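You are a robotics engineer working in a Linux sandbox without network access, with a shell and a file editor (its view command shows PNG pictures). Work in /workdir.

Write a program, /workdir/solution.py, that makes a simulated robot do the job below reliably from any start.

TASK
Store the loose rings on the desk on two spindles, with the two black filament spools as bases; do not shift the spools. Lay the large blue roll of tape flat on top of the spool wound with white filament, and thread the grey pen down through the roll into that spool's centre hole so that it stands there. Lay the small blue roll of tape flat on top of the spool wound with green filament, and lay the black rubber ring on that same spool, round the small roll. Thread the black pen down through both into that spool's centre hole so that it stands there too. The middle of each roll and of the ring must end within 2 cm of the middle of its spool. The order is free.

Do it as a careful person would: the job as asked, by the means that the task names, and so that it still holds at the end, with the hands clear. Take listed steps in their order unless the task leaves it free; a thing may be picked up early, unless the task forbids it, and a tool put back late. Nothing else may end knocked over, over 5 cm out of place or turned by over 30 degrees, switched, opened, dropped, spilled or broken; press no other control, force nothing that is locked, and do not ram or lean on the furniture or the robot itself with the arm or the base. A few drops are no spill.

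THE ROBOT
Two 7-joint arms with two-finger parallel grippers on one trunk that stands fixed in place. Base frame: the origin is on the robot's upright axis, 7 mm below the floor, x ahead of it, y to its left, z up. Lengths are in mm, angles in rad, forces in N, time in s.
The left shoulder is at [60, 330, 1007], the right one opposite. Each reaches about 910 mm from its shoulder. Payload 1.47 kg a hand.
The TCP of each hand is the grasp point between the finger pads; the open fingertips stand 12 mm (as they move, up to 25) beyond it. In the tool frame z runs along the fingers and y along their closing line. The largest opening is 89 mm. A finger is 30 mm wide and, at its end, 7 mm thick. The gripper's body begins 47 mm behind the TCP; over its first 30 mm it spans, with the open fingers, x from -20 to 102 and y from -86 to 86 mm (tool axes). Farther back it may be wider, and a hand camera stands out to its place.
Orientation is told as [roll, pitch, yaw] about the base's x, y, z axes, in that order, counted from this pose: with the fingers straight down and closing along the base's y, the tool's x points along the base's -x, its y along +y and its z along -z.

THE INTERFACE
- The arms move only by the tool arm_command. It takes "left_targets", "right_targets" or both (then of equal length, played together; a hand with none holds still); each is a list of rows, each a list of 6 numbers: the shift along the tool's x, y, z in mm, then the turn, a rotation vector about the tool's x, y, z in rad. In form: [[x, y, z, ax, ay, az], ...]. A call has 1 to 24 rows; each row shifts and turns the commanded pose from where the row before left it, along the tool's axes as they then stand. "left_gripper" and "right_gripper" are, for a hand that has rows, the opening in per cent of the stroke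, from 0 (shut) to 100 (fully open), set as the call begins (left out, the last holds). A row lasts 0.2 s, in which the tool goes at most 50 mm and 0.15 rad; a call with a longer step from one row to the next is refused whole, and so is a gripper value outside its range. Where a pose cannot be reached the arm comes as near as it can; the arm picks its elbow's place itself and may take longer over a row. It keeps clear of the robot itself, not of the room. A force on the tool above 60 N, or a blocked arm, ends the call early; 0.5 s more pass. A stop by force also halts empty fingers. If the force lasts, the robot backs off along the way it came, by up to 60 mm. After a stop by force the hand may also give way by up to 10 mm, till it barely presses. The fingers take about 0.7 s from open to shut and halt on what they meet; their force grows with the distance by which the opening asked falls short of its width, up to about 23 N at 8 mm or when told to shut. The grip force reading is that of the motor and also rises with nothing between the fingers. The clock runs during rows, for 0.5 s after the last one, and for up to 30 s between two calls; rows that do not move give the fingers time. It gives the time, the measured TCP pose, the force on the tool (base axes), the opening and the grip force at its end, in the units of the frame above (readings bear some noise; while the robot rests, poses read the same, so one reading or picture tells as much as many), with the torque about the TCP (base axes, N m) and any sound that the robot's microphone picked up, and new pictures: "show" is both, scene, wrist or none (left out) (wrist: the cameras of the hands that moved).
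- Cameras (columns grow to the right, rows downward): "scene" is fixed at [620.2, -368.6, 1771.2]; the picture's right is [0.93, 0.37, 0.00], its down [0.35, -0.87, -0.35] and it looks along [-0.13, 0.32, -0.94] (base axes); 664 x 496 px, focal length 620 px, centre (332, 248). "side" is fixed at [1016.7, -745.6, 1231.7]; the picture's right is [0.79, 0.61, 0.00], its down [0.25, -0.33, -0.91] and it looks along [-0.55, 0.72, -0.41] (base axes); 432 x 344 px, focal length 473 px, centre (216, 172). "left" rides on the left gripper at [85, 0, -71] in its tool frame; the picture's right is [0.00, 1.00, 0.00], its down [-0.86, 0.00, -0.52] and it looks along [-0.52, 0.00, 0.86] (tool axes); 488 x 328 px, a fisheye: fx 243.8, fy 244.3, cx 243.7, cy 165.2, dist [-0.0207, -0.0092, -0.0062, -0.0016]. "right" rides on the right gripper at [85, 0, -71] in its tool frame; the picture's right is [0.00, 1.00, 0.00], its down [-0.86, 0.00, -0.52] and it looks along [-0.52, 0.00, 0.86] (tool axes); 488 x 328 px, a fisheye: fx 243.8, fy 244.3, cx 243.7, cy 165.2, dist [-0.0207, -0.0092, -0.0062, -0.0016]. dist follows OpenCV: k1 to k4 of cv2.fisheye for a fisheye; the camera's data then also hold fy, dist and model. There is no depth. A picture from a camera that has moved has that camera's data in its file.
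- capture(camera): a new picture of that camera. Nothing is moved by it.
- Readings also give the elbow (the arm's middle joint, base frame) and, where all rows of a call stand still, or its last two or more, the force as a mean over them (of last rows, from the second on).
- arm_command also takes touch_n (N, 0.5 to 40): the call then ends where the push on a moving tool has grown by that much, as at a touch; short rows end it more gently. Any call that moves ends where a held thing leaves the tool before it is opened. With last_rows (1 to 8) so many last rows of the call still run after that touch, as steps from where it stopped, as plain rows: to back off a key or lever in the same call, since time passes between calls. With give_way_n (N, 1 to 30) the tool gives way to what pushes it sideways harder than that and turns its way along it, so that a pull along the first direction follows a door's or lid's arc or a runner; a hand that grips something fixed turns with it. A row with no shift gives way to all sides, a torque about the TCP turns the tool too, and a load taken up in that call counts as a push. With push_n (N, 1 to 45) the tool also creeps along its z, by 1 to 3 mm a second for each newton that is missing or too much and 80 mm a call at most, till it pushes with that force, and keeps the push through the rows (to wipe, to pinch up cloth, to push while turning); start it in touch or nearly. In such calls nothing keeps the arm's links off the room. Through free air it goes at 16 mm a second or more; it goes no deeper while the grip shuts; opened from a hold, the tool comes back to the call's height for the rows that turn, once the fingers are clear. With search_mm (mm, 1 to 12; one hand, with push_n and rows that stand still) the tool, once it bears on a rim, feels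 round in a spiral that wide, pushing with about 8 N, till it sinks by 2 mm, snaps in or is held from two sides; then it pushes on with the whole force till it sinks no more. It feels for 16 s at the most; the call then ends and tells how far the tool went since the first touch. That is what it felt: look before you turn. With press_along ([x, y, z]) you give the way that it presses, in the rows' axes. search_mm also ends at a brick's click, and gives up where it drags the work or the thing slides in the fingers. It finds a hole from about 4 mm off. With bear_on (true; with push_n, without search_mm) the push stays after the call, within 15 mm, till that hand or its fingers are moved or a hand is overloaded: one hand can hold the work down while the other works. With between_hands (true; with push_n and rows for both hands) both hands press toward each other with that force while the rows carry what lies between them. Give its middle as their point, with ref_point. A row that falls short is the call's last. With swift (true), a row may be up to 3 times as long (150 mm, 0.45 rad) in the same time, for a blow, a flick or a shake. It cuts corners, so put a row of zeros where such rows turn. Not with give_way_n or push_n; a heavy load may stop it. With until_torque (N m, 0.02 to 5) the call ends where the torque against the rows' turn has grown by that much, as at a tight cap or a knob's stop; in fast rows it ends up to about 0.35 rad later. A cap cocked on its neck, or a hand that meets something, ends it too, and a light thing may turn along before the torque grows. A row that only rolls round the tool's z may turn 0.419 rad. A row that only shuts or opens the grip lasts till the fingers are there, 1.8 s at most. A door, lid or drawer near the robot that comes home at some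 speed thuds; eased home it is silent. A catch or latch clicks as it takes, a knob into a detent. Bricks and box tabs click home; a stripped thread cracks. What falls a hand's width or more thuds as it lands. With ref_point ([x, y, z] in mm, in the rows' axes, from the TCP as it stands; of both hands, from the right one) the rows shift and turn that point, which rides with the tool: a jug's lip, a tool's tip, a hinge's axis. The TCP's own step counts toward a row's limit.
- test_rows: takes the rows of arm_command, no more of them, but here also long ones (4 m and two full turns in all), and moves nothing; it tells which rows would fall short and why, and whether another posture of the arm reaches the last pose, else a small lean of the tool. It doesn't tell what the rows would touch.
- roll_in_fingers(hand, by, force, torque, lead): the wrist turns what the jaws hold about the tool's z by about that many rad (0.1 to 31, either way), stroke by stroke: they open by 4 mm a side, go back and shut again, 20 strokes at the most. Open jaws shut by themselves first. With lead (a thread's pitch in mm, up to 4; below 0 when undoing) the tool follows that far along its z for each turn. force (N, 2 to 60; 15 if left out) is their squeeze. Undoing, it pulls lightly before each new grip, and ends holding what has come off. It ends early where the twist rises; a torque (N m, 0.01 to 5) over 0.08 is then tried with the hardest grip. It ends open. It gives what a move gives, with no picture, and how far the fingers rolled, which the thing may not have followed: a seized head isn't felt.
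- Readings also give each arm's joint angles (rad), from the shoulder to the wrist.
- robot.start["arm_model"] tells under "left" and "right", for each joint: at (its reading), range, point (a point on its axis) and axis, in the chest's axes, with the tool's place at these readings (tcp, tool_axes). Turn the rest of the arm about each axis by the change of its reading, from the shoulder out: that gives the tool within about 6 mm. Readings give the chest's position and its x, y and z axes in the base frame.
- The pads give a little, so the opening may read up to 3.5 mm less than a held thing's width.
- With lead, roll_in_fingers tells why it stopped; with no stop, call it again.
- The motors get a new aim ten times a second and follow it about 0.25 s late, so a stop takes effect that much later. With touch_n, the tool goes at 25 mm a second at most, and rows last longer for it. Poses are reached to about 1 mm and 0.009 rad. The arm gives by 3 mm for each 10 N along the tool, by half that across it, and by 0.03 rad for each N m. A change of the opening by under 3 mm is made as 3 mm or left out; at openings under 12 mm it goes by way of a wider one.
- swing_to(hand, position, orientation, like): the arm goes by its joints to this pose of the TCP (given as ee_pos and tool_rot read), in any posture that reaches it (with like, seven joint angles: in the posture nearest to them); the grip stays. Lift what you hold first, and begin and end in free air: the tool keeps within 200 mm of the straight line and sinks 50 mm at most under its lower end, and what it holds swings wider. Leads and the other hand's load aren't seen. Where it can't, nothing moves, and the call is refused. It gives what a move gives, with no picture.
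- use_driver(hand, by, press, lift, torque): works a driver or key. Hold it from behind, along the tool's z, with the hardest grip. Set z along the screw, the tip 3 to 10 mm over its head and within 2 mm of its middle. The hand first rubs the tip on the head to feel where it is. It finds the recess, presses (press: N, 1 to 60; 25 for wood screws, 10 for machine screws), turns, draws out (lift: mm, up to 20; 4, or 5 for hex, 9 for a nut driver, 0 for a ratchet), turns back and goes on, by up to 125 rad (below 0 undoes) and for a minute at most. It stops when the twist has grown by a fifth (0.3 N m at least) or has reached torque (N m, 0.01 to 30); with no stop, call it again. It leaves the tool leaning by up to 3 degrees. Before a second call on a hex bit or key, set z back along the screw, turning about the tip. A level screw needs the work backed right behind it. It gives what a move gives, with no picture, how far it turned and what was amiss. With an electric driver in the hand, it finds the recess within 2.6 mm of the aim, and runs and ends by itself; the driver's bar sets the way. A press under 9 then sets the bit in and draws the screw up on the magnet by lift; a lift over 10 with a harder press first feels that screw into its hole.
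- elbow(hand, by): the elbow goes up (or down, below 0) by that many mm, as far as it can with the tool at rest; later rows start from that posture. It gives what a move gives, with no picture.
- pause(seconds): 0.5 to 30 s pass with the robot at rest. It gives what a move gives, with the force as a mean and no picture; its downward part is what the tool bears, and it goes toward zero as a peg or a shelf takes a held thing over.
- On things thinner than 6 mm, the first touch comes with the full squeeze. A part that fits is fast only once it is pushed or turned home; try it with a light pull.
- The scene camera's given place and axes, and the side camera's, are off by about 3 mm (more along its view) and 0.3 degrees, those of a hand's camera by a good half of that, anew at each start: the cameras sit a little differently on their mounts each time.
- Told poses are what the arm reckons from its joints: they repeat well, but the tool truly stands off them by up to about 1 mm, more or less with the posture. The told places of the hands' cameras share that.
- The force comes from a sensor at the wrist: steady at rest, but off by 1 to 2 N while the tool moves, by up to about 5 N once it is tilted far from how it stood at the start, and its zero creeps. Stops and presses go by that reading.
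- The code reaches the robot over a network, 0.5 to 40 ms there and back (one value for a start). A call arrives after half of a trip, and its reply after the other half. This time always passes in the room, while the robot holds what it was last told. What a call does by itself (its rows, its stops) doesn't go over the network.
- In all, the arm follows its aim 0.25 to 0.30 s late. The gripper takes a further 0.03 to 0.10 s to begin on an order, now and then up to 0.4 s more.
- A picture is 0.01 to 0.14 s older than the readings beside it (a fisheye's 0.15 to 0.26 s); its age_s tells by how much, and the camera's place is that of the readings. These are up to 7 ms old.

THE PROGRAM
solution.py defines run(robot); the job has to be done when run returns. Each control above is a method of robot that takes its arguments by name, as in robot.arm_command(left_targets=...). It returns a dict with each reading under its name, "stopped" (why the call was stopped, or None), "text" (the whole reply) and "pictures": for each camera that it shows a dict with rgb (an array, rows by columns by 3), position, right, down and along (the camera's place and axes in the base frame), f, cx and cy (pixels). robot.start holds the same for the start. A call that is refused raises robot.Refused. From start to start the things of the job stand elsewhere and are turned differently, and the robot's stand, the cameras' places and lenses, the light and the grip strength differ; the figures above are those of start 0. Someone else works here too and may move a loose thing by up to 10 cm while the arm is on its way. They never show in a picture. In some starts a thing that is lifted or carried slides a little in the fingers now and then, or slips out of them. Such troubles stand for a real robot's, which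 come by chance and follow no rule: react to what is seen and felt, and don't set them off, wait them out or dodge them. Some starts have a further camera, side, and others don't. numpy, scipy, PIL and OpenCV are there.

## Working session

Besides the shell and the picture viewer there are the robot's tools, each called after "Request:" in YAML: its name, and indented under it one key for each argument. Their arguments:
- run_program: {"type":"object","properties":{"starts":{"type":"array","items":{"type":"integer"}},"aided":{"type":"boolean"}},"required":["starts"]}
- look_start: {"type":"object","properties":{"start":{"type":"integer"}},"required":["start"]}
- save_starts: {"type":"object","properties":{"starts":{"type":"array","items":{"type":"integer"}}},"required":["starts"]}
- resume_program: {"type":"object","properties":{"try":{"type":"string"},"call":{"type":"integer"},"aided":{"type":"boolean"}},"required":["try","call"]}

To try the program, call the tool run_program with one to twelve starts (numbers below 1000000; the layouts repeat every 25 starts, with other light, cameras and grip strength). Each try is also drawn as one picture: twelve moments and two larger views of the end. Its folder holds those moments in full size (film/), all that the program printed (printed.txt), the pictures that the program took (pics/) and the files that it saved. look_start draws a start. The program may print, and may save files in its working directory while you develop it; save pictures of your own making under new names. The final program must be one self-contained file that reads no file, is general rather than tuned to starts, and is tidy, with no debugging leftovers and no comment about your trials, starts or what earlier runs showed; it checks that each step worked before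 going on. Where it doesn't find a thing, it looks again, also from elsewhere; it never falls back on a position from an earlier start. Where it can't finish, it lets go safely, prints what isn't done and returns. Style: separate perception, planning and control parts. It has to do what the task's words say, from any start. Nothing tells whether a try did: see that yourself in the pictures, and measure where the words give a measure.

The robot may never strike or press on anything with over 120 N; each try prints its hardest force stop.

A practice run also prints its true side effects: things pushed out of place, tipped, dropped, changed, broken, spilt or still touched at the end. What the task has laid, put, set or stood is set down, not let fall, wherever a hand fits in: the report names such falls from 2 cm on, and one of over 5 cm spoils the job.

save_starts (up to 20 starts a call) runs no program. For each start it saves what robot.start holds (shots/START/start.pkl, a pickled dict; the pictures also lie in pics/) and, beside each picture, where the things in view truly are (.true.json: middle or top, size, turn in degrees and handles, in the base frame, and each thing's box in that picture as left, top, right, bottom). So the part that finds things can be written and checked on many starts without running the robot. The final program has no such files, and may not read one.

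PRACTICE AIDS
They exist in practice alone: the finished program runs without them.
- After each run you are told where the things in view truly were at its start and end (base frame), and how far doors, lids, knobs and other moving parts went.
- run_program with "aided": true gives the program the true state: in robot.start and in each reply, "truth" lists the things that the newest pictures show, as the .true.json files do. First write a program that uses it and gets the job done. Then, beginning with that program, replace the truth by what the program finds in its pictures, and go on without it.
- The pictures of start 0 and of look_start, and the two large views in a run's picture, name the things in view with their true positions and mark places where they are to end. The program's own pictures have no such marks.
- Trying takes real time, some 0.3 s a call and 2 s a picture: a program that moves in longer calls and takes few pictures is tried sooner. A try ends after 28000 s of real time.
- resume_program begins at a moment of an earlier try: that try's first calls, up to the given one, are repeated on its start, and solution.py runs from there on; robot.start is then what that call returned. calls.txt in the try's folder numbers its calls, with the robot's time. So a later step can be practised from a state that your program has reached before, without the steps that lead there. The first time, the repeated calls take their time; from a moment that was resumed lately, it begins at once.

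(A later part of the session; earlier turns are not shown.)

View /workdir/runs/061_start415/film.png

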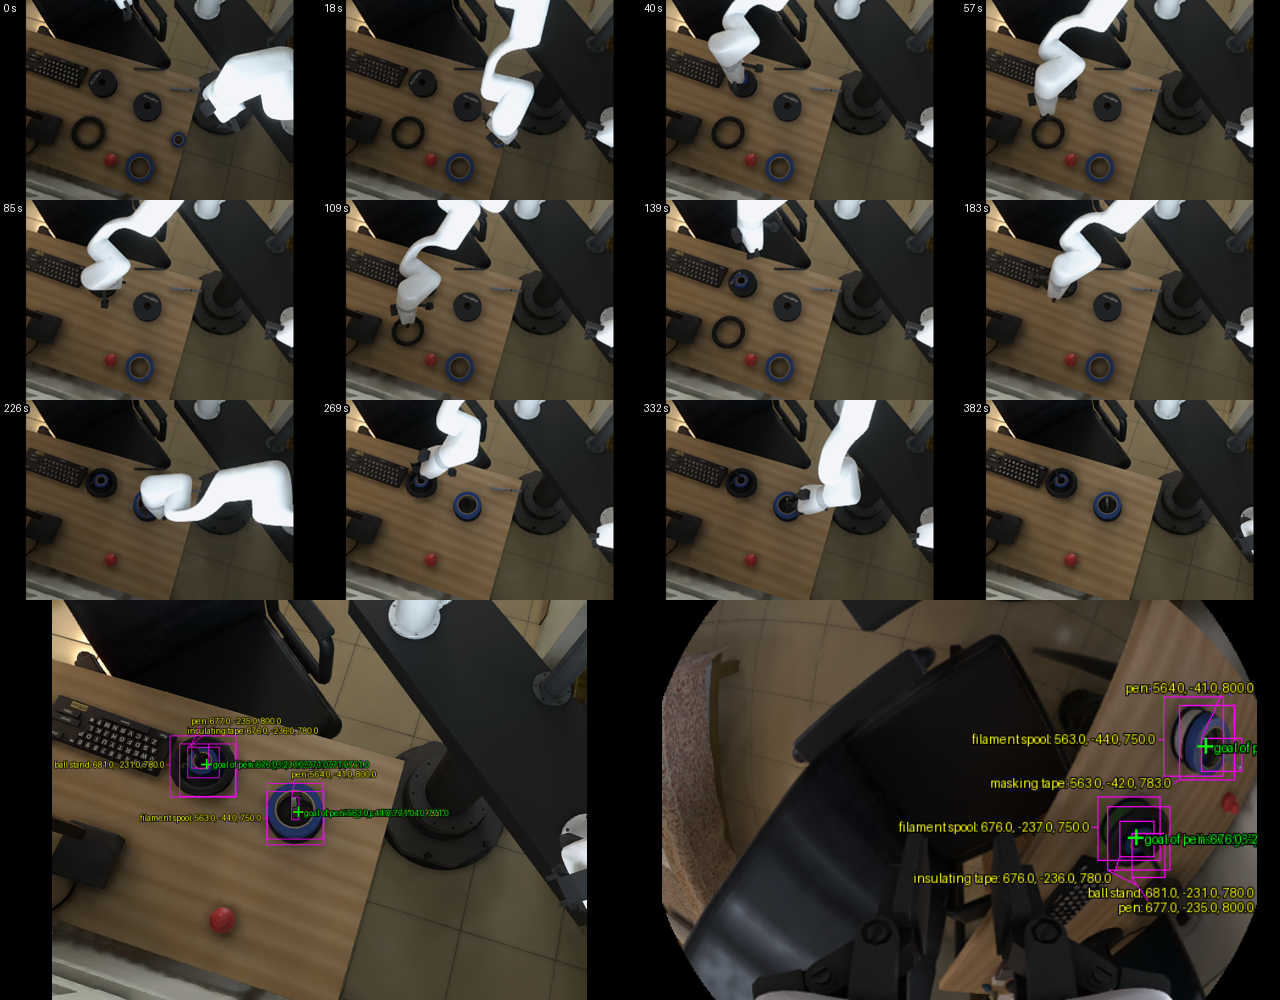

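View /workdir/runs/061_start413/film.png

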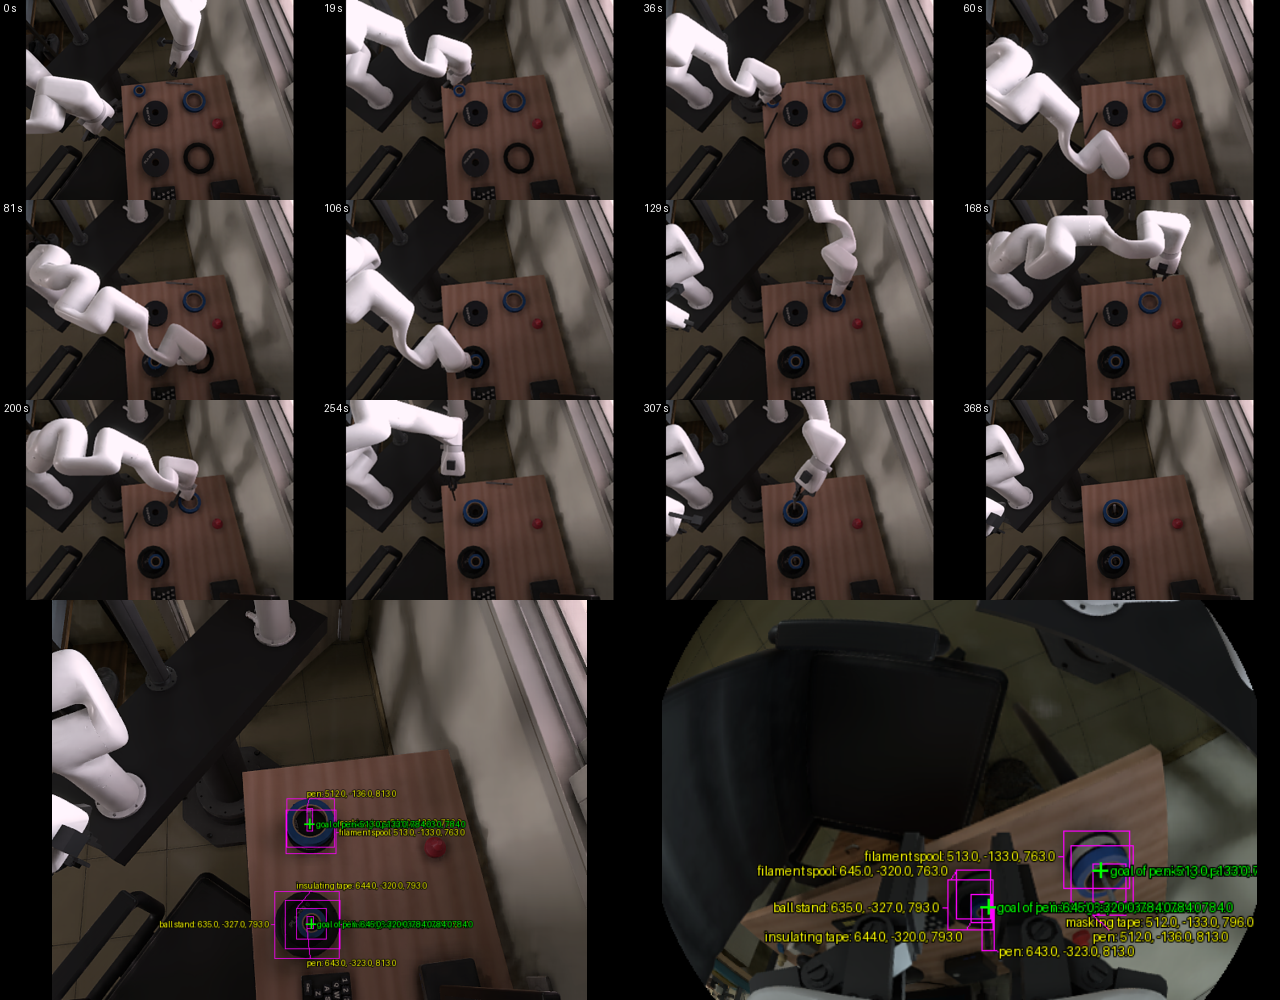

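```bash
cd /workdir && for d in runs/060_* runs/061_*; do if [ -s $d/printed.txt ]; then echo "== $d"; cat $d/printed.txt; fi; done; cmp solution.py dev/final_v5.py && echo "solution unchanged"
```

```text
== runs/060_start404
Setback: the small roll slipped.
Setback: the large roll slipped.
Setback: the black pen slipped.
== runs/060_start410
Setback: the grey pen slipped.
Setback: the grey pen slipped.
== runs/061_start403
Setback: the large roll slipped.
== runs/061_start413
Setback: the large roll slipped.
== runs/061_start415
Setback: the rubber ring did not go down to its place.
solution unchanged
```

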